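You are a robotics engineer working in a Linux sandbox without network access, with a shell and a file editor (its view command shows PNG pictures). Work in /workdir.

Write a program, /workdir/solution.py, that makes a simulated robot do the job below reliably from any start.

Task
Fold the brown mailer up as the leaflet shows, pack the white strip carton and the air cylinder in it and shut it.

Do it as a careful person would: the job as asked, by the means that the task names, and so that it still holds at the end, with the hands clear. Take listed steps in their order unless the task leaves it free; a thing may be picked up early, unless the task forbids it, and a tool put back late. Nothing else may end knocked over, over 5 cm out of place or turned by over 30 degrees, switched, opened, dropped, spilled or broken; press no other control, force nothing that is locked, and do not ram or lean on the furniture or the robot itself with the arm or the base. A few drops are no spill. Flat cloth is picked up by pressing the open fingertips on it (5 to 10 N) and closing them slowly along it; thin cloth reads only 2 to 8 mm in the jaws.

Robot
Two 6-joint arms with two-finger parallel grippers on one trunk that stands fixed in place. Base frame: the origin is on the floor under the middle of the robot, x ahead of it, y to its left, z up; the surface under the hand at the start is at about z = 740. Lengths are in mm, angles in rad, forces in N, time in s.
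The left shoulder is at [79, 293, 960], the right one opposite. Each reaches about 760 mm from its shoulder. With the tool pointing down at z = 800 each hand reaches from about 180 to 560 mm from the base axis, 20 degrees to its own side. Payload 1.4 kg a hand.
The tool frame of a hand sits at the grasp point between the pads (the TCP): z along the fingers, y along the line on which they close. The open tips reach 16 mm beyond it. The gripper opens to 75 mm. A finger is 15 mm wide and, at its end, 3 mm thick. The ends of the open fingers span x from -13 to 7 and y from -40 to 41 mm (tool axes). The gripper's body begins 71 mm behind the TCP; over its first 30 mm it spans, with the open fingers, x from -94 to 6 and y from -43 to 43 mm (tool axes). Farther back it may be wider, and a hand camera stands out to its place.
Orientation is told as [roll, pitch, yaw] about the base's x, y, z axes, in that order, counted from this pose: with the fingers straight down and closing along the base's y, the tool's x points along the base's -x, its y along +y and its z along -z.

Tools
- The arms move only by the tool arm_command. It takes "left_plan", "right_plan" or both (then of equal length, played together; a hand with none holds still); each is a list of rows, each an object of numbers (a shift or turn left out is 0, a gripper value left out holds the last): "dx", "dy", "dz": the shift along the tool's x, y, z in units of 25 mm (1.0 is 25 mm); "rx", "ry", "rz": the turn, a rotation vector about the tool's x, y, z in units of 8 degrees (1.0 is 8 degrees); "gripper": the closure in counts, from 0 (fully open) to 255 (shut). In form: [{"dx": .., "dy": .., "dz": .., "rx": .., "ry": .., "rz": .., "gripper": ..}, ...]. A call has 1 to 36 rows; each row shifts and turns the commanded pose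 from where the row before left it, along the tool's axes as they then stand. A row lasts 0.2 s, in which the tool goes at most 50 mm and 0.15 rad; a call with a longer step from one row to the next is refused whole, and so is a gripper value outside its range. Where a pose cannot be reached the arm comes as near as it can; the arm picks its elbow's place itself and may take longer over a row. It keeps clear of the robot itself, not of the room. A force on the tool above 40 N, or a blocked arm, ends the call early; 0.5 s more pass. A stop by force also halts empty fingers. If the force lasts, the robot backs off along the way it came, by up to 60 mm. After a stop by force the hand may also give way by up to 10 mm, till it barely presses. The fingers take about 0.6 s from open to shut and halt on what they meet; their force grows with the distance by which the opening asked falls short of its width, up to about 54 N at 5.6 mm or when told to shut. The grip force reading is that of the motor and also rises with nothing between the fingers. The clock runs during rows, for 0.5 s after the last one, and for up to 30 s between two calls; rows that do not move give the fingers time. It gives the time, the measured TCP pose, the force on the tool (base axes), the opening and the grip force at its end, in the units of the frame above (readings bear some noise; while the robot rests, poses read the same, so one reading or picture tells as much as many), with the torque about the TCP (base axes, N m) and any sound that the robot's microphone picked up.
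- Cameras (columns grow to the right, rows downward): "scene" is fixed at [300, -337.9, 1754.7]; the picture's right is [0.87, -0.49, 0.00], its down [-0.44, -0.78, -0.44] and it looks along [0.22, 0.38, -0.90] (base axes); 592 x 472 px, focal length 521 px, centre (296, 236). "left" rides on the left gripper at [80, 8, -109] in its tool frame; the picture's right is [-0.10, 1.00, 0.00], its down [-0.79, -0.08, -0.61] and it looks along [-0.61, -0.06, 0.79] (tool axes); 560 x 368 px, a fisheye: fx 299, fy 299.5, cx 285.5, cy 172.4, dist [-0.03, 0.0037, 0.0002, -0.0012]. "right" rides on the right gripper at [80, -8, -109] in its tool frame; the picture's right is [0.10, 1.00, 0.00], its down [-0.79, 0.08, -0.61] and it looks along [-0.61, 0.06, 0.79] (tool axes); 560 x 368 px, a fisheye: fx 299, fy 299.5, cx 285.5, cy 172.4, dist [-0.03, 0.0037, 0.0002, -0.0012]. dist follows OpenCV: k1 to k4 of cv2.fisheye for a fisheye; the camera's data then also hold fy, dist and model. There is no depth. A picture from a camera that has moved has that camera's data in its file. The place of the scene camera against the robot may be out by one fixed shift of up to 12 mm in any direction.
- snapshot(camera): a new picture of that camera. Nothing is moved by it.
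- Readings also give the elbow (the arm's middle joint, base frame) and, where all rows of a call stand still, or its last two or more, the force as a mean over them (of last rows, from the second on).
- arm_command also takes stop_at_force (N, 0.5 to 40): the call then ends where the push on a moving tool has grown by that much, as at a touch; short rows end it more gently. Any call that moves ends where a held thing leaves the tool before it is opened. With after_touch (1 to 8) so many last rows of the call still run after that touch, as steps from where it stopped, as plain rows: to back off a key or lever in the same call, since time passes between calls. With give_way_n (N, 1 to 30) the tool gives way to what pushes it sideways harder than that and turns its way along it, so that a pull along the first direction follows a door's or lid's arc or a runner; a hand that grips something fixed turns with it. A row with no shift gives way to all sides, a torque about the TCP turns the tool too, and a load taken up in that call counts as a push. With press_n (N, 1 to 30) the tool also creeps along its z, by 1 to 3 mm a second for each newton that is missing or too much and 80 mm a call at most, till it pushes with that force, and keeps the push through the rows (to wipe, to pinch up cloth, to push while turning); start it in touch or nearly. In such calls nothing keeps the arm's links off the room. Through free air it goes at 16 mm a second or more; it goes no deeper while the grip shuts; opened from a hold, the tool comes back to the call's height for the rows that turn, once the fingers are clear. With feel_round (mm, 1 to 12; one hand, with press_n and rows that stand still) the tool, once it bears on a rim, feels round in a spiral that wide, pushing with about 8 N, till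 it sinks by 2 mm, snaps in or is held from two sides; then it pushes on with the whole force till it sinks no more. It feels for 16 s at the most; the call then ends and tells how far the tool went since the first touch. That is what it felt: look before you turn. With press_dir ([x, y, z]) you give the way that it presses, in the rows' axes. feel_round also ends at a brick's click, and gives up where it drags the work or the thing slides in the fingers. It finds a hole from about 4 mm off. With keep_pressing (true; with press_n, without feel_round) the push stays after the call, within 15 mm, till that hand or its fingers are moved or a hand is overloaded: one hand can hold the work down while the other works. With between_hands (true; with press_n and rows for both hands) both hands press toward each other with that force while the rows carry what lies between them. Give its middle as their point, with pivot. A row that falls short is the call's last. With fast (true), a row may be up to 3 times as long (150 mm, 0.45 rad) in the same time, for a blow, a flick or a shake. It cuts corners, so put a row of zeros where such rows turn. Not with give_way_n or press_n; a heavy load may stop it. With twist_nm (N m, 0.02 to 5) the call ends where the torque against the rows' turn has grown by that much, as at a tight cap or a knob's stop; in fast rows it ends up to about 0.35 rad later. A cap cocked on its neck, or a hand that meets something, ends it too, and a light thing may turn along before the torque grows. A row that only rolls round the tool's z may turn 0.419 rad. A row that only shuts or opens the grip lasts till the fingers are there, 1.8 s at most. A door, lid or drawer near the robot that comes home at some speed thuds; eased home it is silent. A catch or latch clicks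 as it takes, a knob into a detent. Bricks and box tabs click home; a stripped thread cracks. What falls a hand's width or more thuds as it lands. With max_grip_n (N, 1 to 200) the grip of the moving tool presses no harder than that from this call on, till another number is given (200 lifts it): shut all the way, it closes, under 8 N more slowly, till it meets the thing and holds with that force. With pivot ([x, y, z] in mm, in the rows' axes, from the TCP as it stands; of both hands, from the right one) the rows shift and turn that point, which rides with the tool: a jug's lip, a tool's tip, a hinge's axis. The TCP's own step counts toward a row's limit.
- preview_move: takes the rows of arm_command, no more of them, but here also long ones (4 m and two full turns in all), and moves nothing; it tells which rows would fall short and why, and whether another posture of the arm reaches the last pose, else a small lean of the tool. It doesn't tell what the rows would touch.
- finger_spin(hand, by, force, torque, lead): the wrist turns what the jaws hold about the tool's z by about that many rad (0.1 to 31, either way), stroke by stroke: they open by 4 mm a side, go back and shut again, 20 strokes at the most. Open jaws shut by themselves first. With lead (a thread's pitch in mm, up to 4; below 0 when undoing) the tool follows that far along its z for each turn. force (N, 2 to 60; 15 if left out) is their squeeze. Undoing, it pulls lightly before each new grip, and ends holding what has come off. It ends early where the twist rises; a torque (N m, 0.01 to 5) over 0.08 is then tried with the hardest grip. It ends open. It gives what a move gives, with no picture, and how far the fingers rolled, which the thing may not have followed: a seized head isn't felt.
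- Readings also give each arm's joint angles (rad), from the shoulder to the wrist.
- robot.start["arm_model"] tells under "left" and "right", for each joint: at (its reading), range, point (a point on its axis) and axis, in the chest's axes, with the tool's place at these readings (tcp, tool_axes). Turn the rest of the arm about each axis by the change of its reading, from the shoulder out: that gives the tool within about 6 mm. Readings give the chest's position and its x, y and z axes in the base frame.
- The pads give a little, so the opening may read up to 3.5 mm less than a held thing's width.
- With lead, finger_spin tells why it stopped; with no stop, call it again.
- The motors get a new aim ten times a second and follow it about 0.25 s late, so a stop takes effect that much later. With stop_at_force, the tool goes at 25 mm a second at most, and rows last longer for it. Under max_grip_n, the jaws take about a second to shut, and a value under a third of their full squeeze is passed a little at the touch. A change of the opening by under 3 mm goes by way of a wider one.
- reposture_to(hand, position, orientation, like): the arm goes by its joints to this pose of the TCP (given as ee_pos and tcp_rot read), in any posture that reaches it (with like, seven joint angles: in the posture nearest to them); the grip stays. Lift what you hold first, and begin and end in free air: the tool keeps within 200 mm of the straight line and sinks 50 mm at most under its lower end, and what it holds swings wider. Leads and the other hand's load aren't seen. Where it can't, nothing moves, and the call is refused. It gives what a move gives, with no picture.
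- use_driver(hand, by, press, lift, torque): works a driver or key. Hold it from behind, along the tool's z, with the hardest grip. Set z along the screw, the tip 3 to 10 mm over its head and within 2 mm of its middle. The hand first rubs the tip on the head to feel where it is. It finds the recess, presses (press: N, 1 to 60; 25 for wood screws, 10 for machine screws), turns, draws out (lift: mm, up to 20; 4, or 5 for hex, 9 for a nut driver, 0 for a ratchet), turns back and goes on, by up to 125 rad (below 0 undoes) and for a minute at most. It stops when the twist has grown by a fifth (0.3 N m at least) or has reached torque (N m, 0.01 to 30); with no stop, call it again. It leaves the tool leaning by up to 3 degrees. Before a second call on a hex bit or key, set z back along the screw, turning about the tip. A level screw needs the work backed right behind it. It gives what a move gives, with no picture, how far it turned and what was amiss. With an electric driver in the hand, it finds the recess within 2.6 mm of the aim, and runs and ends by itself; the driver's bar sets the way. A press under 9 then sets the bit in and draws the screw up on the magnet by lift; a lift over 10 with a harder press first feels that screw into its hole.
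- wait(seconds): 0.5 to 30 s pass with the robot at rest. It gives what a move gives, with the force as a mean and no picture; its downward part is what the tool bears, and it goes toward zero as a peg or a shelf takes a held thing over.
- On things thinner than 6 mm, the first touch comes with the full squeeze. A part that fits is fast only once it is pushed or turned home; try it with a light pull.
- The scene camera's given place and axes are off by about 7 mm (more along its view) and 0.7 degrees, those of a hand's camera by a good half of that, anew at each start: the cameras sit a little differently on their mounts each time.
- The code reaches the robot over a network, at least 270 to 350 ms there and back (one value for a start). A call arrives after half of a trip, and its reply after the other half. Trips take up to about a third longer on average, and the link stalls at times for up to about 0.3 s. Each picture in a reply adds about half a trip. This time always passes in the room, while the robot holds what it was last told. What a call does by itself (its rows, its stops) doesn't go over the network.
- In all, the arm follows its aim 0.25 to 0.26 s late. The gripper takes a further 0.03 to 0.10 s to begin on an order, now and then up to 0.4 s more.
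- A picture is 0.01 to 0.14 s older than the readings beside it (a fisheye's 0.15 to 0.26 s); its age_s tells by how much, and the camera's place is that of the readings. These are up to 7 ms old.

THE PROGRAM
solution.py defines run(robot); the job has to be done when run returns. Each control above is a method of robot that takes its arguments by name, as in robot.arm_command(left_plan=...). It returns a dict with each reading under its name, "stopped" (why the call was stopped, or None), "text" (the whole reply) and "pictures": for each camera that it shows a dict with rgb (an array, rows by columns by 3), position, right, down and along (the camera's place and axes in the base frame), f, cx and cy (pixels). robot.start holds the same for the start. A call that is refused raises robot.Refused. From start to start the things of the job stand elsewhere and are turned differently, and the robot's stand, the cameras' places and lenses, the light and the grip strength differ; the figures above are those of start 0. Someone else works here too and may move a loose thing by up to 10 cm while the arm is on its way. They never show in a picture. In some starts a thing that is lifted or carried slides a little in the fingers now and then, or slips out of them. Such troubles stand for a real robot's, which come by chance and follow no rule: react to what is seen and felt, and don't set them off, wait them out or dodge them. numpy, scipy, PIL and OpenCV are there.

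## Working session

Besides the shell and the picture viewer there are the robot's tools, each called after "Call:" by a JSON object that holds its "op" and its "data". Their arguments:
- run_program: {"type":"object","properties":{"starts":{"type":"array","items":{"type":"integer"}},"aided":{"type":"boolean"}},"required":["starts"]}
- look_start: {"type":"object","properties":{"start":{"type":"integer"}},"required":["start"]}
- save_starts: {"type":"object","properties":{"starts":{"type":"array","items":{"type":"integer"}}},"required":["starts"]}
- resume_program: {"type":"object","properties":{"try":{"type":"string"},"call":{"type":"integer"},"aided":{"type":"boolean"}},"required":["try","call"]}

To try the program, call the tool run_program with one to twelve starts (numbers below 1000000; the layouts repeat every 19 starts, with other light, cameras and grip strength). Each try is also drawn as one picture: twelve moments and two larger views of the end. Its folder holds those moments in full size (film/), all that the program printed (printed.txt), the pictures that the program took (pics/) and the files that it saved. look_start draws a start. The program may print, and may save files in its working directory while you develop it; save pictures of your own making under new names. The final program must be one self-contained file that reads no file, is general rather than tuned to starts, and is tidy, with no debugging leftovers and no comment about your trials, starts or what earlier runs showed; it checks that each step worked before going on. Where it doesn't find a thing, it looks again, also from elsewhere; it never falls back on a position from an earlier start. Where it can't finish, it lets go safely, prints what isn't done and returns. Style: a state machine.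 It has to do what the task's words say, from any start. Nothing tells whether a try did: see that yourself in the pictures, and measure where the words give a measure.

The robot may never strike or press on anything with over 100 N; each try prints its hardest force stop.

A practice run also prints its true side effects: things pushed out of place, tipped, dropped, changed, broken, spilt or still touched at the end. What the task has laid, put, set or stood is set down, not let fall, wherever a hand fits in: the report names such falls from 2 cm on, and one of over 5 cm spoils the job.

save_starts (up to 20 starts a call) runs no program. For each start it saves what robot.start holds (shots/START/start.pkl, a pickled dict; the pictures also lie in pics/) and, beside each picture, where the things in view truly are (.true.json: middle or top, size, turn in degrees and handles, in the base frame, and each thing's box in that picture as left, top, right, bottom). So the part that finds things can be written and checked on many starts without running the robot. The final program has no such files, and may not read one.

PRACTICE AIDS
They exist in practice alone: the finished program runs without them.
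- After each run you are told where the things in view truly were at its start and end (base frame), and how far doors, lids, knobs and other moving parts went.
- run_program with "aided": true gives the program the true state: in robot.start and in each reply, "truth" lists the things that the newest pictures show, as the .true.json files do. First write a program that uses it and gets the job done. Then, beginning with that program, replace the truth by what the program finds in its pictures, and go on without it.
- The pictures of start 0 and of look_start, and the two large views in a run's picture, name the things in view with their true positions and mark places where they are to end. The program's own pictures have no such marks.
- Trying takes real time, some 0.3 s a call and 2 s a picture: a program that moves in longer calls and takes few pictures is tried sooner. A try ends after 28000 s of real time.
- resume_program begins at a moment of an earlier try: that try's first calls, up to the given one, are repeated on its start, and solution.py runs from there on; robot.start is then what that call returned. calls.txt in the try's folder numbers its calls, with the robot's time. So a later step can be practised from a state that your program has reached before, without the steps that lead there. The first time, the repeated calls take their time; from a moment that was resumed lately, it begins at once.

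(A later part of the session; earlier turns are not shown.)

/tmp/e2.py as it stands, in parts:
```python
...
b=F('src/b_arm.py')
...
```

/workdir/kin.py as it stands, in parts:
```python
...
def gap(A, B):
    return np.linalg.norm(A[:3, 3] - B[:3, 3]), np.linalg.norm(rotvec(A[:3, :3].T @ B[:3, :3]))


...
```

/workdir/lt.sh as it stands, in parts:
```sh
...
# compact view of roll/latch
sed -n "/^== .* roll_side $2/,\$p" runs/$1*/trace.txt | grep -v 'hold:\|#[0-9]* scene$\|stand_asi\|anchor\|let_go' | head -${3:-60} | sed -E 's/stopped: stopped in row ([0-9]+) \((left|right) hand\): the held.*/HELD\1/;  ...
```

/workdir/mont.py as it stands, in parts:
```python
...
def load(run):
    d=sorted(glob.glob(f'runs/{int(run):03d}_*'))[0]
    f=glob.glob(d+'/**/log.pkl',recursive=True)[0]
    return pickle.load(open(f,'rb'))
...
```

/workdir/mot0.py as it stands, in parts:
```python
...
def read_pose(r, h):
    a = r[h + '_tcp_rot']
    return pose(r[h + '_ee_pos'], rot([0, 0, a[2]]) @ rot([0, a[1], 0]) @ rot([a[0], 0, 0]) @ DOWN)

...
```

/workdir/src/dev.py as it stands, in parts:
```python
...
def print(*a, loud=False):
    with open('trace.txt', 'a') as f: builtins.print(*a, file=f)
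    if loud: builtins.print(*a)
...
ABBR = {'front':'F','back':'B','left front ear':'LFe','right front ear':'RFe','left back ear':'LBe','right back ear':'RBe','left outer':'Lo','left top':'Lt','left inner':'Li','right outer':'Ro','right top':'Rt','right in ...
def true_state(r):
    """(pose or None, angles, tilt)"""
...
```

View /workdir/pics/m.png

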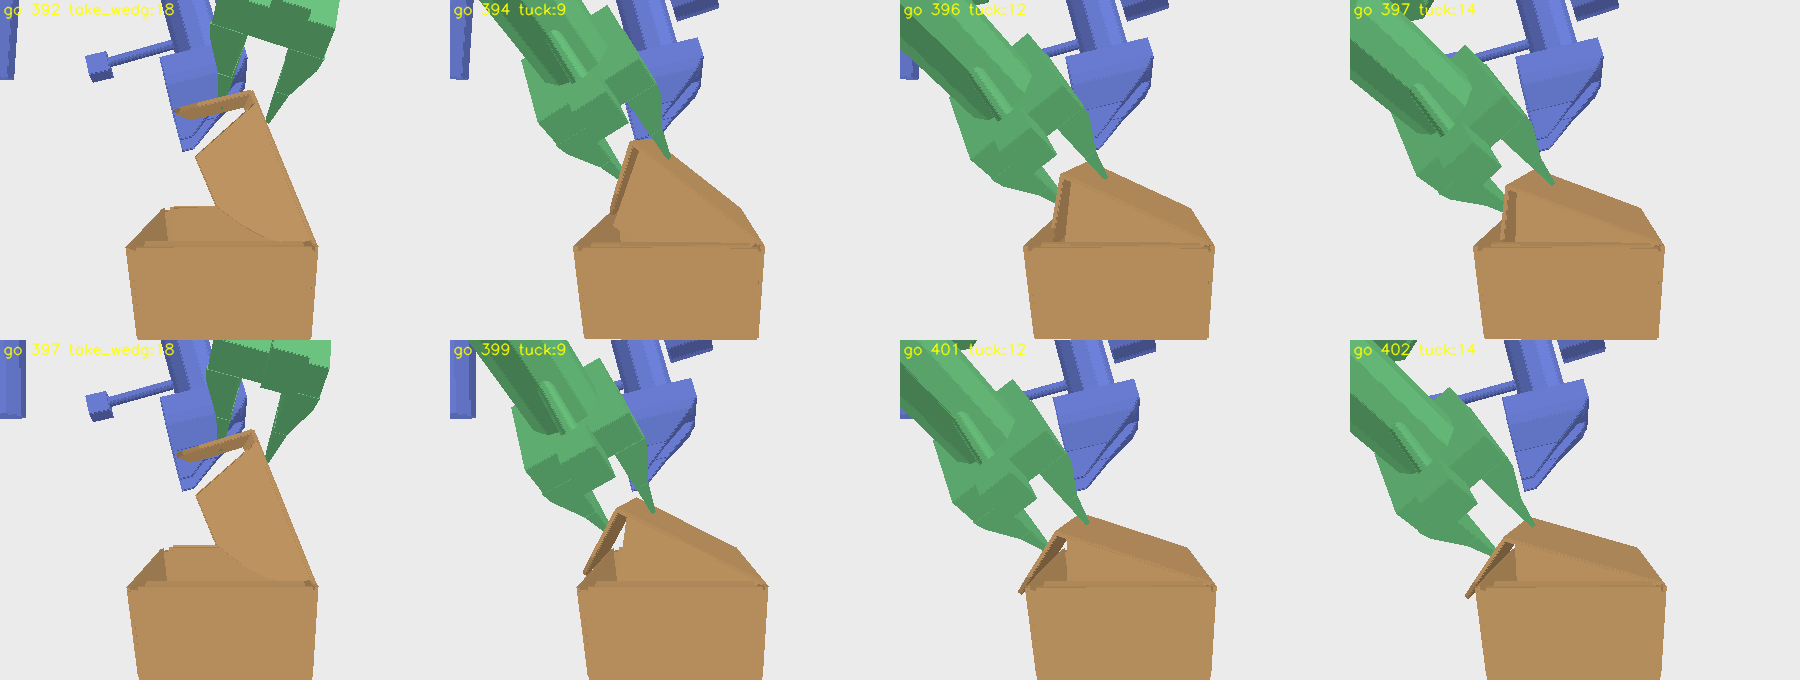

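```bash
cd /workdir; for s in 19 22 25 27 28 30 32 34 35 36; do echo "-- $s"; grep -A1 'roll_side:2[0-9]\| latch:[56] ' runs/057_start$s/trace.txt | grep 'latch:[56]\|roll_side:2[0-9]' | sed -E 's/ [LR][FB]e=[0-9]+//g; s/stopped: stopped in row ([0-9]+) \((left|right) hand\): the held.*/HELD\1/; s/stopped: stopped in row ([0-9]+) \((left|right) hand\): the arm was bl.*/BLOCK\1/' | grep -v 'roll_side:2[0-3]' | head -9 | cut -c1-130; done; grep -h -m1 'was blocked' runs/057_start22/calls.txt | cut -c1-400; python3 - <<'E'
import pickle
L=pickle.load(open('runs/057_start22/log.pkl','rb'))
for t,r,i in L:
    if r.get('stopped') and 'blocked' in r['stopped']: print(t,r['stopped']); break
E
```

```text
-- 19
269 roll_side:24 l(20,82,34)d(-1,-1,4)F(-2,1,5)w24 Li=126 Lt=26
271 latch:5 l(-38,100,92)d(0,-2,2)F(1,-1,1)w17g16 M(387,10,1.3 t2 z2) Li=125 Lt=39
272 latch:6 l(-38,100,70)d(11,-7,16)F(-0,1,5)w11g18 M(404,2,2.8 t0 z1) B=81 Li=124 Lt=50
316 roll_side:24 l(20,82,34)d(2,-1,5)F(0,-0,-0)w23g4 M(371,22,0.5) B=79 Lt=45 HELD6
317 roll_side:24 r(-14,-7,3)d(-5,-7,-6)F(-1,2,16)w0 M(371,21,0.7)
318 roll_side:24 l(20,82,34)d(1,-1,5)F(-2,1,3)w23 Lt=46
320 latch:5 l(-38,100,92)d(1,-3,3)F(0,0,-0)w16g11 M(380,21,0.5 t0 z1) Li=115 Lo=90 Lt=50
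321 latch:6 l(-38,100,70)d(10,-6,19)F(1,-1,1)w13 M(395,18,1.6 t0 z1) B=81 Li=121 HELD6
322 latch:6 l(-38,100,70)d(10,-6,16)F(-2,1,5)w10g5 M(396,16,1.6) Li=120 Lt=56
-- 22
248 roll_side:24 l(20,82,34)d(1,-2,3)F(-0,-0,-1)w24g7 Li=125 Lt=28
250 latch:5 l(-38,100,92)d(-1,-2,2)F(-0,1,0)w17g13 M(397,4,0.5 t2 z3) Li=124 Lt=41
251 latch:6 l(-38,100,70)d(10,-7,15)F(-0,2,4)w11g19 M(412,-4,1.0 t1 z2) B=81 Lt=51
-- 25
219 roll_side:24 l(20,82,34)d(-0,-2,3)F(0,-1,0)w24 B=80 Lt=30
221 latch:5 l(-38,100,92)d(-1,-2,1)F(-1,0,-0)w17g15 M(390,11,0.7 t2 z2) Lt=41
222 latch:6 l(-38,100,70)d(10,-8,14)F(-1,1,5)w11g16 M(407,4,1.8) B=81 Li=123 Lt=50
286 roll_side:24 r(20,-82,34)d(1,-1,3)F(0,-0,2)w23 M(395,17,1.6) Rt=27
288 latch:5 r(-38,-100,92)d(-1,-1,1)F(0,0,-0)w15 M(403,14,1.6 t0 z1) Ri=125 Rt=42 HELD2
289 latch:5 r(-38,-100,92)d(1,-0,2)F(-0,0,0)w16g5 M(405,14,2.6 t0 z1) Ri=126 Rt=40
290 latch:6 r(-38,-100,70)d(13,8,18)F(1,0,-0)w15 M(421,24,2.3 t0 z1) Lo=90 Ri=125 Rt=42 HELD4
291 latch:6 r(-38,-100,70)d(13,5,16)F(3,1,-0)w13 M(423,23,1.2) Ri=122 Rt=50 HELD10
292 latch:6 r(-38,-100,70)d(12,7,15)F(-1,-2,5)w10g5 M(423,24,1.3) Ri=121 Rt=55
-- 27
224 roll_side:24 l(20,82,34)d(1,-2,4)F(-1,0,1)w26 M(381,1,0.9) Li=123 HELD2
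225 roll_side:24 r(-14,-7,3)d(-15,-1,-7)F(-0,3,16)w0 M(381,-0,1.1) B=80 Li=127 Lt=31 right hand out of reach, approached as far as
226 roll_side:24 l(20,82,34)d(1,-3,3)F(-1,1,0)w24 M(381,-0,1.2) Li=125 Lt=28
228 latch:5 l(-38,100,92)d(-0,-4,2)F(0,-0,3)w17g16 M(391,1,1.2 t3 z3) Li=124 Lt=41
229 latch:6 l(-38,100,70)d(11,-8,15)F(-0,1,4)w11g20 M(404,-8,0.8 t1 z3) B=81 F=81 Li=123 Lt=51
428 roll_side:24 r(20,-82,34)d(3,3,6)F(-1,-0,1)w24 Ri=131 Rt=21 HELD4
429 roll_side:24 l(-14,7,3)d(-1,9,-4)F(0,0,17)w0
430 roll_side:24 r(20,-82,34)d(2,3,5)F(1,1,1)w24
432 latch:5 r(-38,-100,92)d(-1,2,3)F(-1,0,0)w15 M(403,15,0.2) Ri=125 Rt=43 HELD2
-- 28
215 roll_side:24 l(20,82,34)d(1,-0,3)F(-1,-0,5)w24 Lt=29
217 latch:5 l(-38,100,92)d(1,-2,2)F(0,-1,0)w16 M(388,9,0.7 t1 z2) B=81 Li=122 Lt=45 HELD2
218 latch:5 l(-38,100,92)d(0,-0,1)F(2,1,1)w15g12 M(390,11,1.0 t0 z1) Li=125 Lt=42 lid=7
219 latch:6 l(-38,100,70)d(10,-5,11)F(-0,1,3)w10g10 M(403,4,1.6) Li=122 Lt=54
274 roll_side:24 r(20,-82,34)d(2,1,4)F(-0,-0,2)w24 Ri=131 Rt=22
276 latch:5 r(-38,-100,92)d(-1,1,2)F(0,-0,1)w15 M(394,13,0.7 t0 z1) Ri=125 Rt=42 HELD2
277 latch:5 r(-38,-100,92)d(1,1,2)F(1,-1,2)w15 M(395,13,1.8 t0 z1)
278 latch:6 r(-38,-100,70)d(13,6,16)F(1,0,-0)w12g16 M(412,21,0.5 t0 z2) Lo=90 Ri=126 Rt=46 HELD7
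279 latch:6 r(-38,-100,70)d(11,3,13)F(-1,-0,1)w12g17 M(409,18,0.7 t0 z1) Lw=1 Rt=47 HELD7
-- 30
215 roll_side:24 l(20,82,34)d(1,3,2)F(1,-1,-0)w26 M(374,7,1.1) Li=124 Lt=28 HELD3
216 roll_side:24 r(-14,-7,3)d(-8,-6,-6)F(1,3,15)w0 M(374,6,1.2) Li=126
217 roll_side:24 l(20,82,34)d(1,1,2)F(-0,1,1)w24
219 latch:5 l(-38,100,92)d(-1,-2,2)F(1,-0,1)w15g5 M(383,4,1.3 t1 z2) Li=123 Lt=45
220 latch:6 l(-38,100,70)d(8,-7,13)F(-1,2,4)w11g12 M(396,-5,1.6 t0 z1) Li=122 Lt=53
-- 32
221 roll_side:24 l(20,82,34)d(2,-1,4)F(-1,1,0)w26 Lt=23
223 latch:5 l(-38,100,92)d(1,2,4)F(0,0,-1)w15 M(377,6,1.3) Li=122 Lt=47 HELD2
224 latch:5 l(-38,100,92)d(-0,-1,2)F(2,-2,-0)w15 M(379,8,0.5 t0 z1)
225 latch:6 l(-38,100,70)d(6,-5,11)F(1,1,2)w10g8 M(388,1,1.0) Lt=55
279 roll_side:24 r(20,-82,34)d(1,1,3)F(-3,-2,3)w26 M(382,12,2.3) Ri=133
281 latch:5 r(-38,-100,92)d(-0,2,1)F(-1,-3,1)w15g10 M(389,12,2.6 t0 z1) lid=7 Ri=128 Rt=38
282 latch:6 r(-38,-100,70)d(12,7,15)F(0,-1,3)w10g10 M(405,22,1.9 t0 z1) Lo=90 Ri=123 Rt=53
-- 34
221 roll_side:24 l(20,82,34)d(-0,-1,3)F(-1,1,3)w24 Lt=28
223 latch:5 l(-38,100,92)d(-1,-2,1)F(-0,1,0)w16g8 M(389,14,1.6 t1 z2) Li=124 Lt=42
224 latch:6 l(-38,100,70)d(10,-7,14)F(-1,2,4)w11g10 M(403,7,1.0) B=81 Li=122 Lt=52
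265 roll_side:24 l(20,82,34)d(-1,-2,6)F(-3,2,7)w25g9 M(379,22,0.2) B=78 Li=110 Lt=41
267 latch:5 l(-38,100,92)d(0,-4,2)F(0,-1,3)w18g21 M(391,21,0.0 t0 z1) B=79 Li=116 Lo=90 Lt=46
268 latch:6 l(-38,100,70)d(14,-6,16)F(-2,1,8)w11g19 M(411,15,1.3 t0 z1) B=80 Li=123 Lt=51
308 roll_side:24 l(20,82,34)d(0,-4,8)F(-3,2,6)w27g26 B=75 Li=111 Lo=89 Lt=34
310 latch:5 l(-38,100,92)d(2,-5,6)F(1,-1,1)w21g44 M(392,20,-1.0 t1 z2) B=77 Li=117 Lo=90 Lt=38
311 latch:6 l(-38,100,70)d(15,-10,19)F(-1,1,7)w18g38 M(413,15,0.7 t1 z2) B=78 Lt=43
-- 35
228 roll_side:24 l(20,82,34)d(0,-0,4)F(-1,-1,0)w24g4 Lt=22
230 latch:5 l(-38,100,92)d(-1,-0,2)F(-0,1,0)w15 M(379,7,0.5 t0 z1) F=83 Li=123 Lt=45 lid=7 HELD2
231 latch:5 l(-38,100,92)d(-1,-1,2)F(0,1,-0)w15 M(380,7,0.0 t0 z1) Lt=46
232 latch:6 l(-38,100,70)d(10,-6,13)F(-1,1,4)w10g11 M(393,-2,0.2 t0 z1) Lt=54
286 roll_side:24 r(20,-82,34)d(1,-2,2)F(-0,-0,0)w24 M(384,5,0.5) Ri=127 Rt=29 HELD2
287 roll_side:24 l(-14,7,3)d(-5,4,-4)F(0,-1,16)w0 M(384,5,0.3)
288 roll_side:24 r(20,-82,34)d(1,-1,2)F(2,0,1)w24 Rt=28
290 latch:5 r(-38,-100,92)d(-1,2,1)F(0,0,0)w17g7 M(392,5,0.2 t0 z1) Rt=37 HELD2
291 latch:5 r(-38,-100,92)d(-2,1,1)F(-3,-4,1)w16g10 M(391,4,0.5 t0 z1)
-- 36
209 roll_side:24 l(20,82,34)d(-0,-2,5)F(-2,0,2)w24g9 Li=123 Lt=27
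212 latch:5 l(-38,100,92)d(0,-2,1)F(-1,2,-0)w16g14 M(389,11,1.8 t1 z1) B=80 Li=124 Lt=40
213 latch:6 l(-38,100,70)d(12,-9,16)F(1,-0,6)w11g13 M(407,3,2.5) B=81 Li=123 Lt=51
277 roll_side:24 r(20,-82,34)d(-0,-3,2)F(1,0,-0)w23 M(392,19,1.1) Ri=129 Rt=27 HELD3
278 roll_side:24 l(-14,7,3)d(-6,6,-6)F(-0,-1,18)w0 Rt=26
279 roll_side:24 r(20,-82,34)d(-0,-2,2)F(-1,-1,5)w23 Ri=130
281 latch:5 r(-38,-100,92)d(-1,1,1)F(0,-1,-0)w15 M(400,21,1.6 t0 z1) Ri=125 Rt=43 HELD2
282 latch:5 r(-38,-100,92)d(1,-0,2)F(-1,-1,1)w15 M(403,19,1.8 t1 z2)
283 latch:6 r(-38,-100,70)d(13,4,14)F(-0,1,1)w22 M(418,23,1.2) Lo=90 Ri=118 Ro=89 Rt=42 HELD7
go 258 latch:8 stopped in row 4 (left hand): the arm was blocked (hand on something outside); the commanded pose is now the measured one
```

```bash
cd /workdir; f() { grep -B$2 -A$3 'arm was bl' runs/057_start$1/trace.txt | sed -E 's/ [LR][FB]e=[0-9]+(~[0-9]+\/[0-9?]+)?//g; s/stopped: stopped in row ([0-9]+) \((left|right) hand\): the held.*/HELD\1/; s/stopped: stopped in row ([0-9]+) \((left|right) hand\): the arm was bl.*/BLOCK\1/; s/heard: (click(, click)?) heard.*/\1/' | grep -v TROUBLE | head -$4 | cut -c1-140; }; for s in 22 30 34 19 36; do echo "-- $s"; f $s 7 4 12; done; echo; for s in 25 28 32 35; do echo "-- $s";  grep 'latch:8' runs/057_start$s/trace.txt | sed -E 's/ [LR][FB]e=[0-9]+//g; s/stopped: stopped in row ([0-9]+) \((left|right) hand\): the held.*/HELD\1/;s/heard: (click(, click)?) heard.*/\1/' | cut -c1-130; done
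```

```text
-- 22
251 latch:6 l(-38,100,70)d(10,-7,15)F(-0,2,4)w11g19 M(412,-4,1.0 t1 z2) B=81 Lt=51
252 latch:8 l(-38,100,66)d(9,-6,15)F(-1,1,10)w11g6 M(412,-4,0.7) Li=121 Lt=55
253 latch:8 l(-38,100,66)d(6,-6,6)F(0,-1,9)w10g5 M(411,-3,1.0 t1 z2) B=82 Li=120 Lt=57
254 latch:8 l(-38,100,66)d(4,-4,3)F(1,-0,15)w10 M(410,-2,0.5 t1 z2) Li=119 Lt=59
255 latch:8 l(-38,100,66)d(11,-8,10)F(1,-1,1)w10 M(416,-5,1.0 t2 z6) Li=118 Lt=61 HELD5
256 latch:8 l(-38,100,66)d(9,-7,8)F(-0,0,1)w10 M(414,-4,1.0 t2 z5) Li=116 Lt=64 HELD10
257 latch:8 l(-38,100,66)d(0,-4,-1)F(3,-2,23)w10 M(411,-3,1.3 t1 z3) B=83 F=83 Li=112 Lt=68
258 latch:8 l(-38,100,66)d(8,-6,6)F(0,1,5)w10 M(415,-4,1.5 t2 z4) Lt=67 BLOCK4
roll_side left: a move was cut short (stopped in row 4 (left hand): the arm was blocked (hand on something outside); the commanded pose is n
259 let_go:6 l(7,93,50)d(-12,4,-14)F(1,-0,-2)w22 M(378,6,7.9 t3 z8) Li=108 Lo=89 Lt=58 lid=7
260 let_go:6 r(-59,-216,172)d(-1,-1,-2)F(-0,2,-3)w0 Ri=0
261 stand_asi:9 l(7,93,260)d(-1,-1,-20)F(2,-3,-0)w22 M(369,10,-0.8 t19 z190) Li=109 Lt=56 Ro=0 Rt=1
-- 30
220 latch:6 l(-38,100,70)d(8,-7,13)F(-1,2,4)w11g12 M(396,-5,1.6 t0 z1) Li=122 Lt=53
221 latch:8 l(-38,100,66)d(12,-6,16)F(-2,-0,1)w13 M(400,-4,2.6 t1 z1) F=82 Li=120 Lt=54 HELD5
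222 latch:8 l(-38,100,66)d(8,-7,11)F(1,-0,7)w10g5 M(399,-5,2.1 t0 z1) B=82 Lt=57
223 latch:8 l(-38,100,66)d(7,-5,6)F(1,-1,13)w10g4 M(397,-4,2.0 t0 z1) Lt=58
224 latch:8 l(-38,100,66)d(3,-4,4)F(-0,0,17)w10 M(397,-4,1.8 t0 z1) Li=119 Lt=59
225 latch:8 l(-38,100,66)d(2,-3,2)F(1,-1,23)w10 M(397,-4,2.1 t1 z2) Li=116 Lt=63
226 latch:8 l(-38,100,66)d(10,-7,8)F(-0,1,1)w10 M(403,-5,2.6 t2 z5) Li=115 Lt=64 HELD4
227 latch:8 l(-38,100,66)d(9,-6,7)F(1,1,4)w10 M(402,-5,2.6 t1 z3) B=83 F=83 Li=114 Lt=66 BLOCK11
roll_side left: a move was cut short (stopped in row 11 (left hand): the arm was blocked; the commanded pose is now the measured one)
228 let_go:6 l(8,94,50)d(-9,4,-14)F(2,1,0)w22 M(368,6,8.7 t3 z9) Li=108 Lo=89 Lt=57 Rt=1
229 let_go:6 r(-60,-216,170)d(-2,0,-3)F(0,1,-2)w0 M(367,6,8.6 t4 z8) Ri=0
230 stand_asi:9 l(8,94,260)d(-3,0,-18)F(1,-0,-0)w22 M(354,11,-0.3 t19 z190) Li=109 Lt=55 Ri=1 Rt=1
-- 34
223 latch:5 l(-38,100,92)d(-1,-2,1)F(-0,1,0)w16g8 M(389,14,1.6 t1 z2) Li=124 Lt=42
224 latch:6 l(-38,100,70)d(10,-7,14)F(-1,2,4)w11g10 M(403,7,1.0) B=81 Li=122 Lt=52
225 latch:8 l(-38,100,66)d(10,-7,13)F(-2,1,11)w10g6 M(404,7,1.3) Li=121 Lt=56
226 latch:8 l(-38,100,66)d(8,-5,6)F(1,-0,10)w10g5 M(403,8,1.6 t0 z1) B=82 Li=120 Lt=58
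227 latch:8 l(-38,100,66)d(14,-9,11)F(-0,0,0)w10 M(410,5,1.8 t2 z6) Li=117 Lt=62 HELD2
228 latch:8 l(-38,100,66)d(5,-4,4)F(3,-1,16)w10 M(402,7,1.0 t1 z2) Li=115 Lt=65
229 latch:8 l(-38,100,66)d(4,-3,2)F(3,-2,21)w9 M(402,7,1.3 t1 z3) B=83 Li=110 Lt=70
230 latch:8 l(-38,100,66)d(12,-7,8)F(1,-1,2)w10 M(409,6,2.3 t2 z5) Li=111 Lt=69 BLOCK4
roll_side left: a move was cut short (stopped in row 4 (left hand): the arm was blocked (hand on something outside); the commanded pose is n
231 let_go:6 l(11,92,52)d(-10,5,-13)F(2,-0,-2)w22 M(373,17,8.0 t4 z10) Li=105 Lo=89 Lt=60 Ri=0
232 let_go:6 r(-60,-217,173)d(-1,-0,-2)F(0,0,-1)w0g40 M(372,17,7.9 t4 z10)
233 stand_asi:9 l(11,92,260)d(-1,1,-18)F(0,-0,-1)w22 M(363,20,0.1 t19 z192) Li=106 Lt=58 Ri=1 Ro=0 Rt=1
-- 19
276 latch:8 l(-38,100,66)d(8,-3,5)F(2,-1,10)w9g7 M(403,6,3.0 t1 z3) Li=119 Lt=60
277 latch:8 l(-38,100,66)d(6,-1,4)F(2,-0,16)w9g7 M(403,6,2.8 t1 z3) Lt=61
278 latch:8 l(-38,100,66)d(5,0,2)F(1,1,22)w9g7 Li=117 Lt=63
279 latch:8 l(-38,100,66)d(3,1,-1)F(2,-0,24)w9g7 Li=115 Lt=65
280 latch:8 l(-38,100,66)d(3,1,-1)F(2,0,24)w9g7 Li=114 Lt=66
281 latch:8 l(-38,100,66)d(4,0,-0)F(2,-0,23)w10 M(402,5,2.3 t2 z4) B=83 F=83 Li=110 Lt=69
282 latch:8 l(-38,100,66)d(13,-6,8)F(2,-0,2)w12 M(406,3,4.1 t0 z1) B=82 Li=117 Lt=62 HELD4
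283 latch:8 l(-38,100,66)d(11,-3,6)F(1,0,4)w10 M(404,5,3.7 t1 z3) B=83 Li=111 Lt=69 BLOCK11
roll_side left: a move was cut short (stopped in row 11 (left hand): the arm was blocked; the commanded pose is now the measured one)
284 let_go:6 l(9,97,50)d(-7,4,-11)F(1,-2,-3)w22 M(372,16,10.0 t4 z10) Li=104 Lo=89 Lt=62 Ri=1 Rt=1
285 let_go:6 r(-59,-216,168)d(-1,0,-4)F(0,-0,-1)w0
286 stand_asi:9 l(9,97,260)d(-2,1,-15)F(-1,-0,-1)w21 M(357,20,1.0 t20 z193) Li=108 Lt=57 Ro=-1 Rt=1
-- 36
284 latch:6 r(-38,-100,70)d(13,4,14)F(-1,-0,2)w13 M(419,26,1.1 t0 z1) Ri=121 Ro=90 Rt=52 HELD4
285 latch:6 r(-38,-100,70)d(11,5,13)F(1,-1,3)w10g6 M(419,27,0.9) Rt=56
286 latch:8 r(-38,-100,66)d(10,5,10)F(2,1,6)w10 M(418,27,0.7) Ri=120 Rt=58
287 latch:8 r(-38,-100,66)d(13,4,10)F(1,0,1)w10 M(423,27,0.3 t1 z4) Ri=119 Rt=60 HELD4
288 latch:8 r(-38,-100,66)d(14,4,9)F(1,1,0)w10 M(425,26,0.2 t2 z4) HELD6
289 latch:8 r(-38,-100,66)d(10,1,5)F(4,0,11)w10 M(422,24,0.0 t0 z1) Ri=118 Rt=61
290 latch:8 r(-38,-100,66)d(7,-2,2)F(5,1,14)w10 M(421,24,0.2 t1 z2) Ri=101 Rt=79
291 latch:8 r(-38,-100,66)d(15,3,8)F(1,1,-0)w10 M(427,25,-0.4 t2 z5) Ri=100 Rt=80 BLOCK5
roll_side right: a move was cut short (stopped in row 5 (right hand): the arm was blocked (hand on something outside); the commanded pose is
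292 let_go:6 l(-60,216,169)d(-1,-1,-2)F(0,-0,-1)w0 M(423,22,-0.2 t0 z1) Li=102
293 let_go:6 r(14,-98,52)d(-8,-4,-9)F(-0,-0,-3)w21 M(422,17,0.0) Rt=79
294 stand_asi:9 l(-60,216,260)d(-0,-0,-0)F(-1,0,-1)w0

-- 25
223 latch:8 l(-38,100,66)d(9,-8,14)F(-3,2,13)w10g8 Li=121 Lt=56
224 latch:8 l(-38,100,66)d(11,-7,16)F(-1,0,-0)w12g4 M(410,5,2.8 t0 z1) Lt=54 HELD1
225 latch:8 l(-38,100,66)d(11,-6,8)F(-0,1,5)w13 M(411,6,2.8 t1 z1) B=82 Li=119 Lt=56 HELD10
226 latch:8 l(-38,100,66)d(6,-7,5)F(3,-2,11)w10 M(408,4,2.3 t1 z2) Lt=60
227 latch:8 l(-38,100,66)d(4,-6,3)F(3,-1,16)w10 Li=116 Lt=63
228 latch:8 l(-38,100,66)d(2,-6,1)F(3,-1,22)w10 M(407,4,2.0 t1 z2) Li=113 Lt=66
229 latch:8 l(-38,100,66)d(1,-6,-2)F(4,-2,22)w9 M(407,5,2.3 t1 z2) B=83 F=83 Li=110 Lt=70
230 latch:8 l(-38,100,66)d(-2,-3,-3)F(3,-1,22)w9 M(405,7,1.8 t2 z4) Li=105 Lt=75
231 latch:8 l(-38,100,66)d(-2,-2,-3)F(3,-2,23)w10 M(406,8,2.6 t2 z4) B=84 F=84 Li=100 Lt=80 click, click
293 latch:8 r(-38,-100,66)d(10,7,12)F(2,0,6)w10g4 M(422,24,1.4) Ri=120 Rt=57
294 latch:8 r(-38,-100,66)d(6,5,5)F(2,-0,11)w10 M(422,22,0.9 t0 z1) Rt=59
295 latch:8 r(-38,-100,66)d(12,5,8)F(1,0,1)w10 M(429,24,-0.5 t2 z3) Ri=114 Rt=66 HELD4
296 latch:8 r(-38,-100,66)d(3,2,1)F(3,2,16)w10 M(423,22,0.2 t1 z3) Ri=100 Rt=81 click, click
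-- 28
220 latch:8 l(-38,100,66)d(9,-5,11)F(-0,1,9)w10g6 M(403,3,2.1 t0 z1) B=82 Li=121 Lt=58
221 latch:8 l(-38,100,66)d(8,-3,6)F(-1,2,11)w10g5 M(402,4,1.8 t0 z1) Li=120 Lt=59
222 latch:8 l(-38,100,66)d(11,-4,8)F(1,1,-1)w9g5 M(405,5,2.3 t1 z2) HELD1
223 latch:8 l(-38,100,66)d(7,-2,5)F(2,0,16)w9 M(403,5,1.8 t0 z1) Li=118 Lt=61
224 latch:8 l(-38,100,66)d(5,-0,3)F(1,1,23)w9 Li=115 Lt=65
225 latch:8 l(-38,100,66)d(4,1,-0)F(1,-1,24)w9 M(403,5,1.8 t1 z1) B=83 F=83 Li=112 Lt=68
226 latch:8 l(-38,100,66)d(4,1,-0)F(2,0,24)w9 M(403,5,2.1 t1 z2) Li=110 Lt=70
227 latch:8 l(-38,100,66)d(3,1,-1)F(2,-0,23)w10 M(402,5,1.6 t1 z2) Li=104 Lt=76
228 latch:8 l(-38,100,66)d(3,1,-2)F(3,1,25)w9g32 M(401,4,1.0 t1 z2) B=84 F=84 Li=99 Lt=81 click, click
282 latch:8 r(-38,-100,66)d(11,3,12)F(-1,0,0)w10g5 M(411,18,0.3 t1 z2) Lo=90 Ri=120 Rt=59 HELD5
283 latch:8 r(-38,-100,66)d(7,2,7)F(-0,-1,6)w9 M(409,17,0.2 t0 z1) Rt=60
284 latch:8 r(-38,-100,66)d(6,2,5)F(1,0,12)w9 Ri=119 Rt=61
285 latch:8 r(-38,-100,66)d(5,2,3)F(1,-0,16)w9 Ri=108 Rt=72
286 latch:8 r(-38,-100,66)d(3,1,1)F(1,1,21)w9g4 M(408,17,0.7 t0 z1) Ri=100 Rt=80 click, click
-- 32
226 latch:8 l(-38,100,66)d(6,-5,10)F(0,0,5)w10g5 M(388,1,1.0 t0 z1) Li=120 Lt=59
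227 latch:8 l(-38,100,66)d(8,-5,10)F(-0,-0,1)w10g4 M(391,1,1.3 t1 z2) HELD3
228 latch:8 l(-38,100,66)d(6,-3,8)F(1,-1,15)w9 M(389,2,1.3 t1 z1) Li=119 Lt=61
229 latch:8 l(-38,100,66)d(4,-3,6)F(0,2,20)w9 Li=116 Lt=64
230 latch:8 l(-38,100,66)d(1,-0,1)F(1,0,25)w9 B=83 F=83 Li=113 Lt=67
231 latch:8 l(-38,100,66)d(1,-1,1)F(1,-1,26)w9 M(389,2,1.3 t1 z2) Li=109 Lt=71
232 latch:8 l(-38,100,66)d(1,0,0)F(-1,1,28)w9 Li=104 Lt=76
233 latch:8 l(-38,100,66)d(1,0,-0)F(1,-1,25)w10 M(388,1,0.7 t1 z3) B=84 F=84 Li=99 Lt=80 click, click
283 latch:8 r(-38,-100,66)d(11,6,14)F(-0,0,8)w10g6 Ri=121 Rt=57
284 latch:8 r(-38,-100,66)d(13,6,9)F(2,-0,-1)w9 M(408,21,1.7 t2 z5) Ri=120 Rt=60 HELD3
285 latch:8 r(-38,-100,66)d(9,4,6)F(2,0,12)w9 M(405,19,1.9 t1 z2) Ri=119 Rt=61
286 latch:8 r(-38,-100,66)d(7,1,4)F(2,1,16)w9 Ri=113 Rt=67
287 latch:8 r(-38,-100,66)d(6,0,2)F(2,1,22)w9g5 M(404,19,1.9 t1 z3) Ri=100 Rt=80 click, click
-- 35
233 latch:8 l(-38,100,66)d(12,-6,15)F(-1,0,-1)w9g6 M(396,-2,0.5 t1 z2) Li=120 Lt=59 HELD5
234 latch:8 l(-38,100,66)d(10,-5,10)F(0,-0,8)w9g5 M(394,-2,0.7 t0 z1) Lt=60
235 latch:8 l(-38,100,66)d(8,-4,6)F(-1,0,12)w9g4 M(394,-1,1.0 t1 z2) Li=119 Lt=61
236 latch:8 l(-38,100,66)d(7,-3,5)F(0,1,16)w9 Li=113 Lt=67
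237 latch:8 l(-38,100,66)d(5,-1,3)F(0,-0,22)w9g6 M(394,-1,1.0 t1 z3) Li=109 Lt=71
238 latch:8 l(-38,100,66)d(3,0,-0)F(3,-1,24)w9g5 M(393,-1,0.7 t1 z3) Li=107 Lt=73
239 latch:8 l(-38,100,66)d(3,0,-0)F(3,-2,24)w9g5 M(393,-1,0.7 t2 z3) Li=104 Lt=76
240 latch:8 l(-38,100,66)d(3,0,-1)F(2,-1,24)w10 M(392,-1,0.2 t2 z3) B=84 F=84 Li=99 Lt=81 click, click
293 latch:8 r(-38,-100,66)d(11,7,13)F(-0,-0,8)w10g5 M(409,15,0.2) Ri=121 Rt=56
294 latch:8 r(-38,-100,66)d(9,6,7)F(1,0,11)w10 M(409,14,0.0 t1 z2) Ri=120 Rt=59
295 latch:8 r(-38,-100,66)d(12,6,9)F(0,-1,0)w10 M(415,14,-1.7 t1 z2) Ri=116 Rt=63 HELD5
296 latch:8 r(-38,-100,66)d(5,2,2)F(4,0,14)w10 M(411,13,-1.1 t2 z4) Ri=103 Rt=77
297 latch:8 r(-38,-100,66)d(4,2,1)F(3,1,22)w10 M(410,13,-0.9 t2 z3) Ri=99 Rt=81 click, click
```

```bash
cd /workdir; grep -l press_n old/*/* old/* 2>/dev/null | head; cat > bl.py <<'E'
import pickle,glob,solution as S,numpy as np
rows=[]
for d in sorted(glob.glob('runs/057*')):
    L=pickle.load(open(d+'/log.pkl','rb'))
    for k,(t,r,i) in enumerate(L):
        if i and 'latch:8' in t:
            h=min(S.HANDS,key=lambda h:r[h+'_ee_pos'][2]); g=S.gap(i['asked'][h],S.read_pose(r,h))
            st=r.get('stopped') or ''
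            if 'blocked' in st or not st: rows.append((round(g[0]),round(g[1],2),d[-2:],t[3:7],round(r[h+'_force'][2]),'BLOCK' if st else '', np.round(r[h+'_moment'],1).tolist()))
rows.sort()
for r in rows[-26:]: print(r)
print([r for r in rows if r[5]])
E
python3 bl.py
```

```text
(128, np.float64(0.42), '28', '227 ', 23, '', [0.0, 1.2, 0.1])
(128, np.float64(0.42), '32', '231 ', 26, '', [-0.0, 1.3, 0.1])
(128, np.float64(0.42), '32', '232 ', 28, '', [0.0, 1.2, 0.0])
(128, np.float64(0.42), '36', '220 ', 22, '', [0.0, 0.9, 0.0])
(128, np.float64(0.42), '36', '221 ', 23, '', [0.0, 0.9, 0.1])
(130, np.float64(0.43), '27', '439 ', 21, '', [-0.1, 0.6, -0.1])
(130, np.float64(0.44), '35', '238 ', 24, '', [-0.0, 1.0, 0.1])
(130, np.float64(0.44), '35', '239 ', 24, '', [0.0, 0.9, 0.1])
(130, np.float64(0.44), '35', '240 ', 24, '', [-0.0, 1.1, 0.1])
(131, np.float64(0.44), '34', '321 ', 23, '', [0.0, 1.0, 0.1])
(132, np.float64(0.43), '19', '516 ', 21, '', [0.1, 1.3, -0.1])
(132, np.float64(0.43), '19', '517 ', 22, '', [0.1, 1.3, -0.1])
(132, np.float64(0.43), '19', '518 ', 24, '', [0.1, 1.3, -0.1])
(132, np.float64(0.43), '19', '519 ', 23, '', [0.1, 1.3, -0.0])
(132, np.float64(0.43), '25', '231 ', 23, '', [0.0, 1.2, 0.1])
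(132, np.float64(0.44), '34', '318 ', 22, '', [-0.0, 1.1, 0.1])
(132, np.float64(0.44), '34', '319 ', 23, '', [-0.0, 1.1, 0.0])
(132, np.float64(0.44), '34', '320 ', 23, '', [0.0, 1.1, 0.0])
(133, np.float64(0.44), '25', '230 ', 22, '', [-0.0, 1.3, 0.1])
(139, np.float64(0.46), '19', '283 ', 4, 'BLOCK', [0.0, 0.1, 0.0])
(139, np.float64(0.46), '25', '229 ', 22, '', [0.0, 1.2, 0.1])
(141, np.float64(0.45), '36', '291 ', 0, 'BLOCK', [0.0, -0.0, -0.0])
(148, np.float64(0.5), '30', '227 ', 4, 'BLOCK', [0.1, 0.2, 0.0])
(151, np.float64(0.51), '34', '230 ', 2, 'BLOCK', [0.0, 0.0, 0.0])
(151, np.float64(0.51), '34', '275 ', 2, 'BLOCK', [0.0, 0.0, 0.0])
(156, np.float64(0.53), '22', '258 ', 5, 'BLOCK', [0.1, 0.3, -0.0])
[(139, np.float64(0.46), '19', '283 ', 4, 'BLOCK', [0.0, 0.1, 0.0]), (141, np.float64(0.45), '36', '291 ', 0, 'BLOCK', [0.0, -0.0, -0.0]), (148, np.float64(0.5), '30', '227 ', 4, 'BLOCK', [0.1, 0.2, 0.0]), (151, np.float64(0.51), '34', '230 ', 2, 'BLOCK', [0.0, 0.0, 0.0]), (151, np.float64(0.51), '34', '275 ', 2, 'BLOCK', [0.0, 0.0, 0.0]), (156, np.float64(0.53), '22', '258 ', 5, 'BLOCK', [0.1, 0.3, -0.0])]
```

```bash
cd /workdir; for s in 19 27; do echo "-- $s"; grep -B12 -m1 'TROUBLE.*raised edge' runs/057_start$s/trace.txt | sed -E 's/ [LR][FB]e=[0-9]+(~[0-9]+\/[0-9?]+)?//g; s/stopped: stopped in row ([0-9]+) \((left|right) hand\): the held.*/HELD\1/' | cut -c1-220; grep -A12 -m1 'TROUBLE.*raised edge' runs/057_start$s/trace.txt | grep 'see ' | sed -E 's/ [LR][FB]e=[0-9]+(~[0-9]+\/[0-9?]+)?//g' | cut -c1-220; done
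```

```text
-- 19
384 rise:7 l(-45,200,130)d(-1,-1,0)F(-0,-0,0)w0 r(-45,-200,130)d(0,-2,1)F(1,-0,1)w45
385 see:5 #48 scene
   see 0.86 M(379,33,1.2) err(-5.5,-0.8,1.1) sd(0.4,0.6,0.2) F=89~2/? B=80~1/? lid=11~2/? Lo=90~1/90 Lt=11~5/82 Li=69~7/98 Ro=39~8/19 Ri=40~13/66
== 385 crease_side right t=991 01:32:08
386 anchor:6 left(0.1,-0.1,0.1) t=994.0
387 anchor:6 right(0.2,-1.5,0.2) t=995.0
388 hold:3 l(-14,7,17)d(-3,-1,0)F(-2,2,2)w0 M(382,35,1.5) B=84 F=84 lid=8
389 hold:4 l(-14,7,3)d(-5,4,-4)F(-1,1,18)w0
390 take_edge:10 r(-6,-176,130)d(2,-1,5)F(4,1,0)w50
391 pinch:2 r(-6,-166,86)d(0,1,3)F(0,-1,1)w50 M(382,35,1.4) Ro=19
392 pinch:3 r(-6,-166,86)d(0,1,1)F(-0,-1,0)w0g42
393 pinch:6 r(-6,-166,86)d(-1,-0,1)F(-1,-0,-0)w50
TROUBLE 393 crease_side right a raised edge was missed [('crease_side', 1480), ('take_edge', 1243)]
   see 0.84 M(379,35,1.3) err(-5.4,-0.4,1.1) sd(0.4,0.5,0.2) F=90~1/? B=80~1/? lid=11~2/? Lo=90~1/90 Lt=9~5/82 Li=68~7/98 Ro=47~8/? Ri=28~15/?
-- 27
268 rise:7 l(-45,200,130)d(-2,0,-2)F(1,-0,-0)w0 r(-45,-200,130)d(0,-0,-0)F(0,-1,2)w44
269 see:5 #33 scene
   see 0.88 M(381,12,1.6) err(-3.4,0.1,-0.2) sd(0.5,0.8,0.2) F=88~1/? B=81~1/? lid=9~2/? Lo=89~1/90 Lt=15~5/79 Li=69~7/100 Ro=37~5/19 Ri=40~9/62
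== 269 crease_side right t=719 01:26:27
270 anchor:6 left(-0.6,0.1,-1.7) t=722.0
271 anchor:6 right(-0.1,-0.9,-1.0) t=723.0
272 hold:3 l(-14,7,17)d(-2,-0,2)F(-2,1,2)w0 B=84 F=84 lid=7
273 hold:4 l(-14,7,3)d(-3,7,-4)F(-1,-0,19)w0
274 take_edge:10 r(-6,-181,127)d(1,0,2)F(2,-1,0)w50
275 pinch:2 r(-6,-170,83)d(1,0,4)F(-1,-1,0)w50 M(390,10,1.1) Ro=19
276 pinch:3 r(-6,-170,83)d(-0,-0,1)F(1,-0,0)w0g43
277 pinch:6 r(-6,-170,83)d(-0,-0,1)F(1,-0,1)w49 Ri=60 Ro=17
TROUBLE 277 crease_side right a raised edge was missed [('crease_side', 1480), ('take_edge', 1243)]
   see 0.88 M(382,12,1.5) err(-3.1,0.1,-0.3) sd(0.5,0.7,0.2) F=88~1/? B=81~1/? lid=9~2/? Lo=90~1/90 Lt=9~5/79 Li=68~7/100 Ro=40~5/? Ri=31~10/?
```

```bash
cd /workdir; cat > st.py <<'E'
"""true angles at the first look after each state"""
import pickle,glob,re,sys,collections,solution as S,numpy as np
out=collections.defaultdict(list)
for d in sorted(sum((glob.glob(f'runs/{p}*') for p in sys.argv[1:]),[])):
    try: L=pickle.load(open(d+'/log.pkl','rb'))
    except Exception: continue
    T=open(d+'/trace.txt').read()
    marks=[(int(m[1]),m[2]) for m in re.finditer(r'^== (\d+) (.*?) t=',T,re.M)]
    tr=min([int(m[1]) for m in re.finditer(r'^TROUBLE (\d+)',T,re.M) if int(m[1])>150]+[9999])
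    A={}; done=set()
    for n,(t,r,i) in enumerate(L):
        A.update(S.true_state(r)[1])
        if t.startswith('snap') and 'see:' in t and n<tr:
            st=[s for k,s in marks if k<n][-1]; prev=t
            # angles as read at the next calls
            B=dict(A)
            for t2,r2,_ in L[n+1:n+5][::-1]:
                if 'see:' not in t2: B.update({k:v for k,v in S.true_state(r2)[1].items()})
            B.update(S.true_state(r)[1])
            out[st].append((B,n,d))
for st,rows in out.items():
    names=[n for n in S.PANELS if any(abs(b.get(n,0))>3 for b,_,_ in rows)]
    print(st,len(rows),*['%s=%.0f[%.0f,%.0f]'%(S.ABBR.get(n,n),np.median(v),*np.percentile(v,[7,93])) for n in names for v in [[b.get(n,0) for b,_,_ in rows]]])
E
python3 st.py 057
```

```text
clear_table 12
turn_blank 36
crease_front 11 F=14[14,14] B=26[23,27] lid=7[7,8]
back_wall 15 F=14[14,14] B=81[19,82] lid=6[6,7]
front_wall 10 F=82[80,82] B=81[80,82] lid=6[6,7]
turn_back 20 F=80[78,81] B=76[75,78] lid=7[6,7]
ears right 10 F=73[71,74] B=66[65,67] lid=7[6,7] RFe=86[86,87] RBe=80[79,81]
ears left 10 F=71[70,72] B=64[63,65] lid=7[6,7] LFe=88[88,89] LBe=85[83,90] RFe=86[85,87] RBe=80[79,81]
square 10 F=82[81,83] B=81[80,83] lid=6[6,7] LFe=88[88,88] LBe=85[83,90] RFe=86[85,87] RBe=80[79,81]
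crease_side left 10 F=82[81,83] B=80[79,82] lid=6[6,7] LFe=88[87,88] LBe=85[83,90] Lo=19[19,21] Li=62[60,62] RFe=86[85,87] RBe=79[78,81]
roll_side left 6 F=84[84,84] B=84[84,84] lid=7[6,7] LFe=90[90,90] LBe=90[90,90] Lo=90[90,90] Lt=79[78,80] Li=100[99,102] RFe=85[85,86] RBe=80[79,81]
crease_side right 6 F=84[84,84] B=84[84,84] lid=7[6,7] LFe=90[90,90] LBe=90[90,90] Lo=90[90,90] Lt=79[78,80] Li=101[99,102] RFe=86[85,86] RBe=80[79,81] Ro=20[19,22] Ri=61[60,62]
roll_side right 4 F=84[84,84] B=84[84,84] lid=7[7,7] LFe=90[90,90] LBe=90[90,90] Lo=90[90,90] Lt=79[78,80] Li=100[99,102] RFe=90[90,90] RBe=90[90,90] Ro=90[90,90] Rt=79[79,80] Ri=100[100,100]
pack carton 9 F=84[84,84] B=84[84,84] lid=7[7,7] LFe=90[90,90] LBe=90[90,90] Lo=90[90,90] Lt=80[78,80] Li=99[99,101] RFe=90[90,90] RBe=90[90,90] Ro=90[90,90] Rt=79[79,80] Ri=100[100,100]
pack cylinder 3 F=83[83,83] B=84[84,84] lid=7[7,7] LFe=90[90,90] LBe=90[90,90] Lo=90[90,90] Lt=78[77,79] Li=101[100,102] RFe=90[90,90] RBe=90[90,90] Ro=90[90,90] Rt=79[79,80] Ri=100[100,100]
wing left 3 F=83[83,83] B=86[85,87] lid=6[5,6] LFe=90[90,90] LBe=90[90,90] Lo=90[90,90] Lt=78[77,79] Li=101[100,102] Lw=84[81,84] RFe=90[90,90] RBe=90[90,90] Ro=90[90,90] Rt=79[79,80] Ri=100[100,100]
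wing right 4 F=83[83,83] B=86[85,87] lid=6[6,6] LFe=90[90,90] LBe=90[90,90] Lo=90[90,90] Lt=77[77,79] Li=102[100,102] Lw=84[81,84] RFe=90[90,90] RBe=90[90,90] Ro=90[90,90] Rt=79[79,79] Ri=100[100,101] Rw=82[80,82]
flap 3 F=83[83,83] B=86[85,87] lid=9[9,9] flap=47[47,48] LFe=90[90,90] LBe=90[90,90] Lo=90[90,90] Lt=78[77,79] Li=102[100,102] Lw=84[81,84] RFe=90[90,90] RBe=90[90,90] Ro=90[90,90] Rt=79[79,79] Ri=100[100,101] Rw=82[80,82]
tuck 4 F=84[84,84] B=87[87,87] lid=96[95,96] flap=83[83,84] LFe=90[90,90] LBe=90[90,90] Lo=90[90,90] Lt=79[79,79] Li=100[100,100] Lw=89[89,89] RFe=90[90,90] RBe=90[90,90] Ro=90[90,90] Rt=86[86,86] Ri=94[93,94] Rw=89[89,89]
```

```bash
cd /workdir; for s in 19 22 25 27 28 30 32 34 35 36 37; do echo "-- $s"; sed -n '/^== .* back_wall/,/^== .* front_wall/p' runs/057_start$s/trace.txt | grep 'back_wall:\|see \|TROUBLE' | head -5 | grep -v 'back_wall:11' | sed -E 's/sd\([^)]*\)//; s/(left|right) hand out of reach, approached as far as the arm can:/OOR/' | cut -c1-190; done; grep -B8 -m1 '^== .* back_wall' runs/057_start37/trace.txt | cut -c1-150
```

```text
-- 19
158 back_wall:9 l(121,10,27)d(3,-3,1)F(1,0,-2)w0 M(335,-55,89.0) B=30 lid=10
160 back_wall:12 M(335,-56,89.3) B=139 LBe=-8 RBe=-8
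161 back_wall:14 l(90,10,55)d(0,0,-3)F(-1,-0,-1)w0 B=81 LBe=-1 lid=6 RBe=-1
   see 0.99 M(338,-57,88.6) err(-0.5,-1.9,0.2)  F=16~6/14 B=82~3/81 lid=4~4/6
-- 22
127 back_wall:9 l(121,10,27)d(1,-3,-1)F(1,1,0)w0 M(348,-60,87.3) B=30 Lo=0 lid=10
129 back_wall:12 M(348,-60,87.5) flap=-1 LBe=-7 RBe=-7
130 back_wall:14 l(90,10,55)d(-1,-0,-1)F(-2,-3,-3)w0 B=80 LBe=-1 lid=7 RBe=-1
   see 0.89 M(336,-58,87.3) err(0.1,0.6,-0.3)  F=14~5/14 B=81~2/80 lid=6~2/7
-- 25
106 back_wall:9 l(121,10,27)d(2,-1,-2)F(1,-0,1)w0 B=30 lid=9
108 back_wall:12 M(334,-44,85.9) B=138 LBe=-6 lid=0 RBe=-6
109 back_wall:14 l(90,10,55)d(-0,0,-4)F(-1,-1,-2)w0 B=80 LBe=-1 lid=6 RBe=-1
   see 0.95 M(327,-48,85.6) err(0.1,0.9,-0.5)  F=15~7/14 B=80~1/80 lid=6~2/6
-- 27
103 back_wall:9 l(121,10,27)d(-1,-2,0)F(-1,-0,-3)w0 M(337,-50,86.1) B=32 lid=9
105 back_wall:12 M(337,-51,86.4) LBe=-7 RBe=-7
106 back_wall:14 l(90,10,55)d(-1,0,-1)F(-0,3,1)w0 M(337,-52,86.6) B=80 LBe=-1 lid=6 RBe=-1
   see 0.99 M(333,-49,86.9) err(1.4,-0.9,-0.5)  F=14~6/14 B=82~3/80 lid=4~4/6
-- 28
96 back_wall:9 l(121,10,27)d(2,-1,1)F(-0,1,0)w0 M(338,-48,89.3) B=31 lid=10
98 back_wall:12 M(338,-48,89.7) LBe=-11 RBe=-11
99 back_wall:14 l(90,10,55)d(-0,-1,-2)F(-1,-1,-2)w0 B=82 LBe=-1 lid=7 RBe=-1
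   see 0.98 M(336,-51,89.3) err(0.2,-0.6,-0.4)  F=14~6/14 B=83~2/82 lid=6~3/7
-- 30
102 back_wall:9 l(121,10,27)d(2,1,-1)F(2,-1,-2)w0 M(334,-47,88.6) B=30 Lo=-0 lid=10
104 back_wall:12 M(334,-47,88.7) LBe=-9 RBe=-9
105 back_wall:14 l(90,10,55)d(0,1,-3)F(-1,-1,-1)w0 B=81 LBe=-1 lid=6 RBe=-1
   see 0.99 M(336,-43,88.3) err(0.0,-0.8,0.1)  F=14~6/14 B=82~2/81 lid=5~3/6
-- 32
102 back_wall:9 l(121,10,27)d(2,-2,2)F(-0,-2,0)w0 B=32 lid=8
104 back_wall:12 M(329,-59,88.6) B=140 LBe=-10 RBe=-10
105 back_wall:14 l(90,10,55)d(-1,1,-2)F(-1,-0,-0)w0 B=81 LBe=-1 lid=6 RBe=-1
   see 0.97 M(332,-57,88.8) err(-1.1,-0.1,-0.1)  F=14~5/15 B=82~2/81 lid=5~3/6
-- 34
100 back_wall:9 l(121,10,27)d(0,-2,1)F(1,-0,-0)w0 M(343,-52,90.3) B=30 lid=10
102 back_wall:12 B=139 flap=-0 LBe=-8 lid=2 RBe=-8
103 back_wall:14 l(90,10,55)d(-0,0,-1)F(0,3,1)w0 B=81 flap=-1 LBe=-1 lid=7 RBe=-1
   see 1.02 M(340,-56,90.0) err(0.9,-0.8,-0.3)  F=15~6/14 B=82~3/81 lid=5~4/7
-- 35
96 back_wall:9 l(121,10,27)d(-0,-2,3)F(1,-0,2)w0 M(321,-57,91.7) B=31 lid=10
98 back_wall:12 M(321,-58,91.9) LBe=-9 RBe=-9
99 back_wall:14 l(90,10,55)d(-1,-0,-3)F(-1,-1,-1)w0 B=81 LBe=-1 lid=6 RBe=-1
   see 0.65 M(323,-54,91.3) err(0.8,-1.1,-0.4)  F=13~6/14 B=70~1/81 lid=22~2/6
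-- 36
90 back_wall:9 l(121,10,27)d(1,-3,2)F(1,-1,1)w0 M(333,-50,89.7) B=32 lid=8
92 back_wall:12 M(333,-51,89.7) LBe=-9 RBe=-9
93 back_wall:14 l(90,10,55)d(-1,1,-2)F(-0,-0,-1)w0 B=81 LBe=-1 lid=6 RBe=-1
   see 1.00 M(332,-55,89.7) err(0.4,0.7,0.4)  F=13~6/14 B=81~2/81 lid=5~3/6
-- 37
102 back_wall:9 l(121,10,27)d(170,2,60)F(-1,1,1)w0 M(334,-46,99.0) Lw=-1 OOR row 6 (row 6: the arm would meet the robot's body; short by 29.0 mm and 0.087 rad)
TROUBLE 102 back_wall a pose is out of the left arm's reach (row 6 (row 6: the arm would meet the robot's body; short by 2 [('back_wall', 1319), ('move', 914), ('go', 368)]
back_wall: a pose is out of the left arm's reach (row 6 (row 6: the arm would meet the robot's body; short by 29.0 mm and 0.087 rad))
   see 0.76 M(327,-46,99.3) err(-0.9,-1.5,0.3)  F=14~5/? B=23~3/? lid=-4~5/6
115 back_wall:9 l(121,10,27)d(170,0,59)F(-1,1,1)w0 Lw=-1 OOR row 11 (row 11: the arm would meet the robot's body; short by 28.0 mm and 0.105 rad)
95 crease_fr:11 l(295,0,96)d(-0,-1,-2)F(1,-3,-2)w50 M(343,-55,88.9 t25 z26) B=26 F=1
96 crease_fr:14 r(-90,15,33)d(4,1,3)F(-1,-2,0)w2g50 M(344,-54,88.4 t5 z6) F=36 lid=7
97 crease_fr:17 r(-145,15,80)d(-2,1,-1)F(-0,-2,-2)w30 M(334,-43,98.6 t24 z25) B=25 F=14
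98 pin_from_:4 r(-35,15,115)d(0,2,0)F(-1,3,-1)w0 M(334,-43,98.8 t25 z26)
99 pin_from_:5 r(-20,15,17)d(1,-0,1)F(0,-0,1)w0 M(335,-46,99.2 t7 z8) B=24
100 pin_from_:6 r(-20,15,3)d(-2,2,-5)F(-0,1,17)w0 M(335,-46,99.0) B=18 lid=6
101 see:5 #22 scene
   see 0.91 M(327,-46,99.3) err(-0.4,-0.4,0.3) sd(0.6,0.8,0.2) F=13~6/14 B=26~5/18 lid=-5~7/6
== 101 back_wall t=264 01:16:43
```

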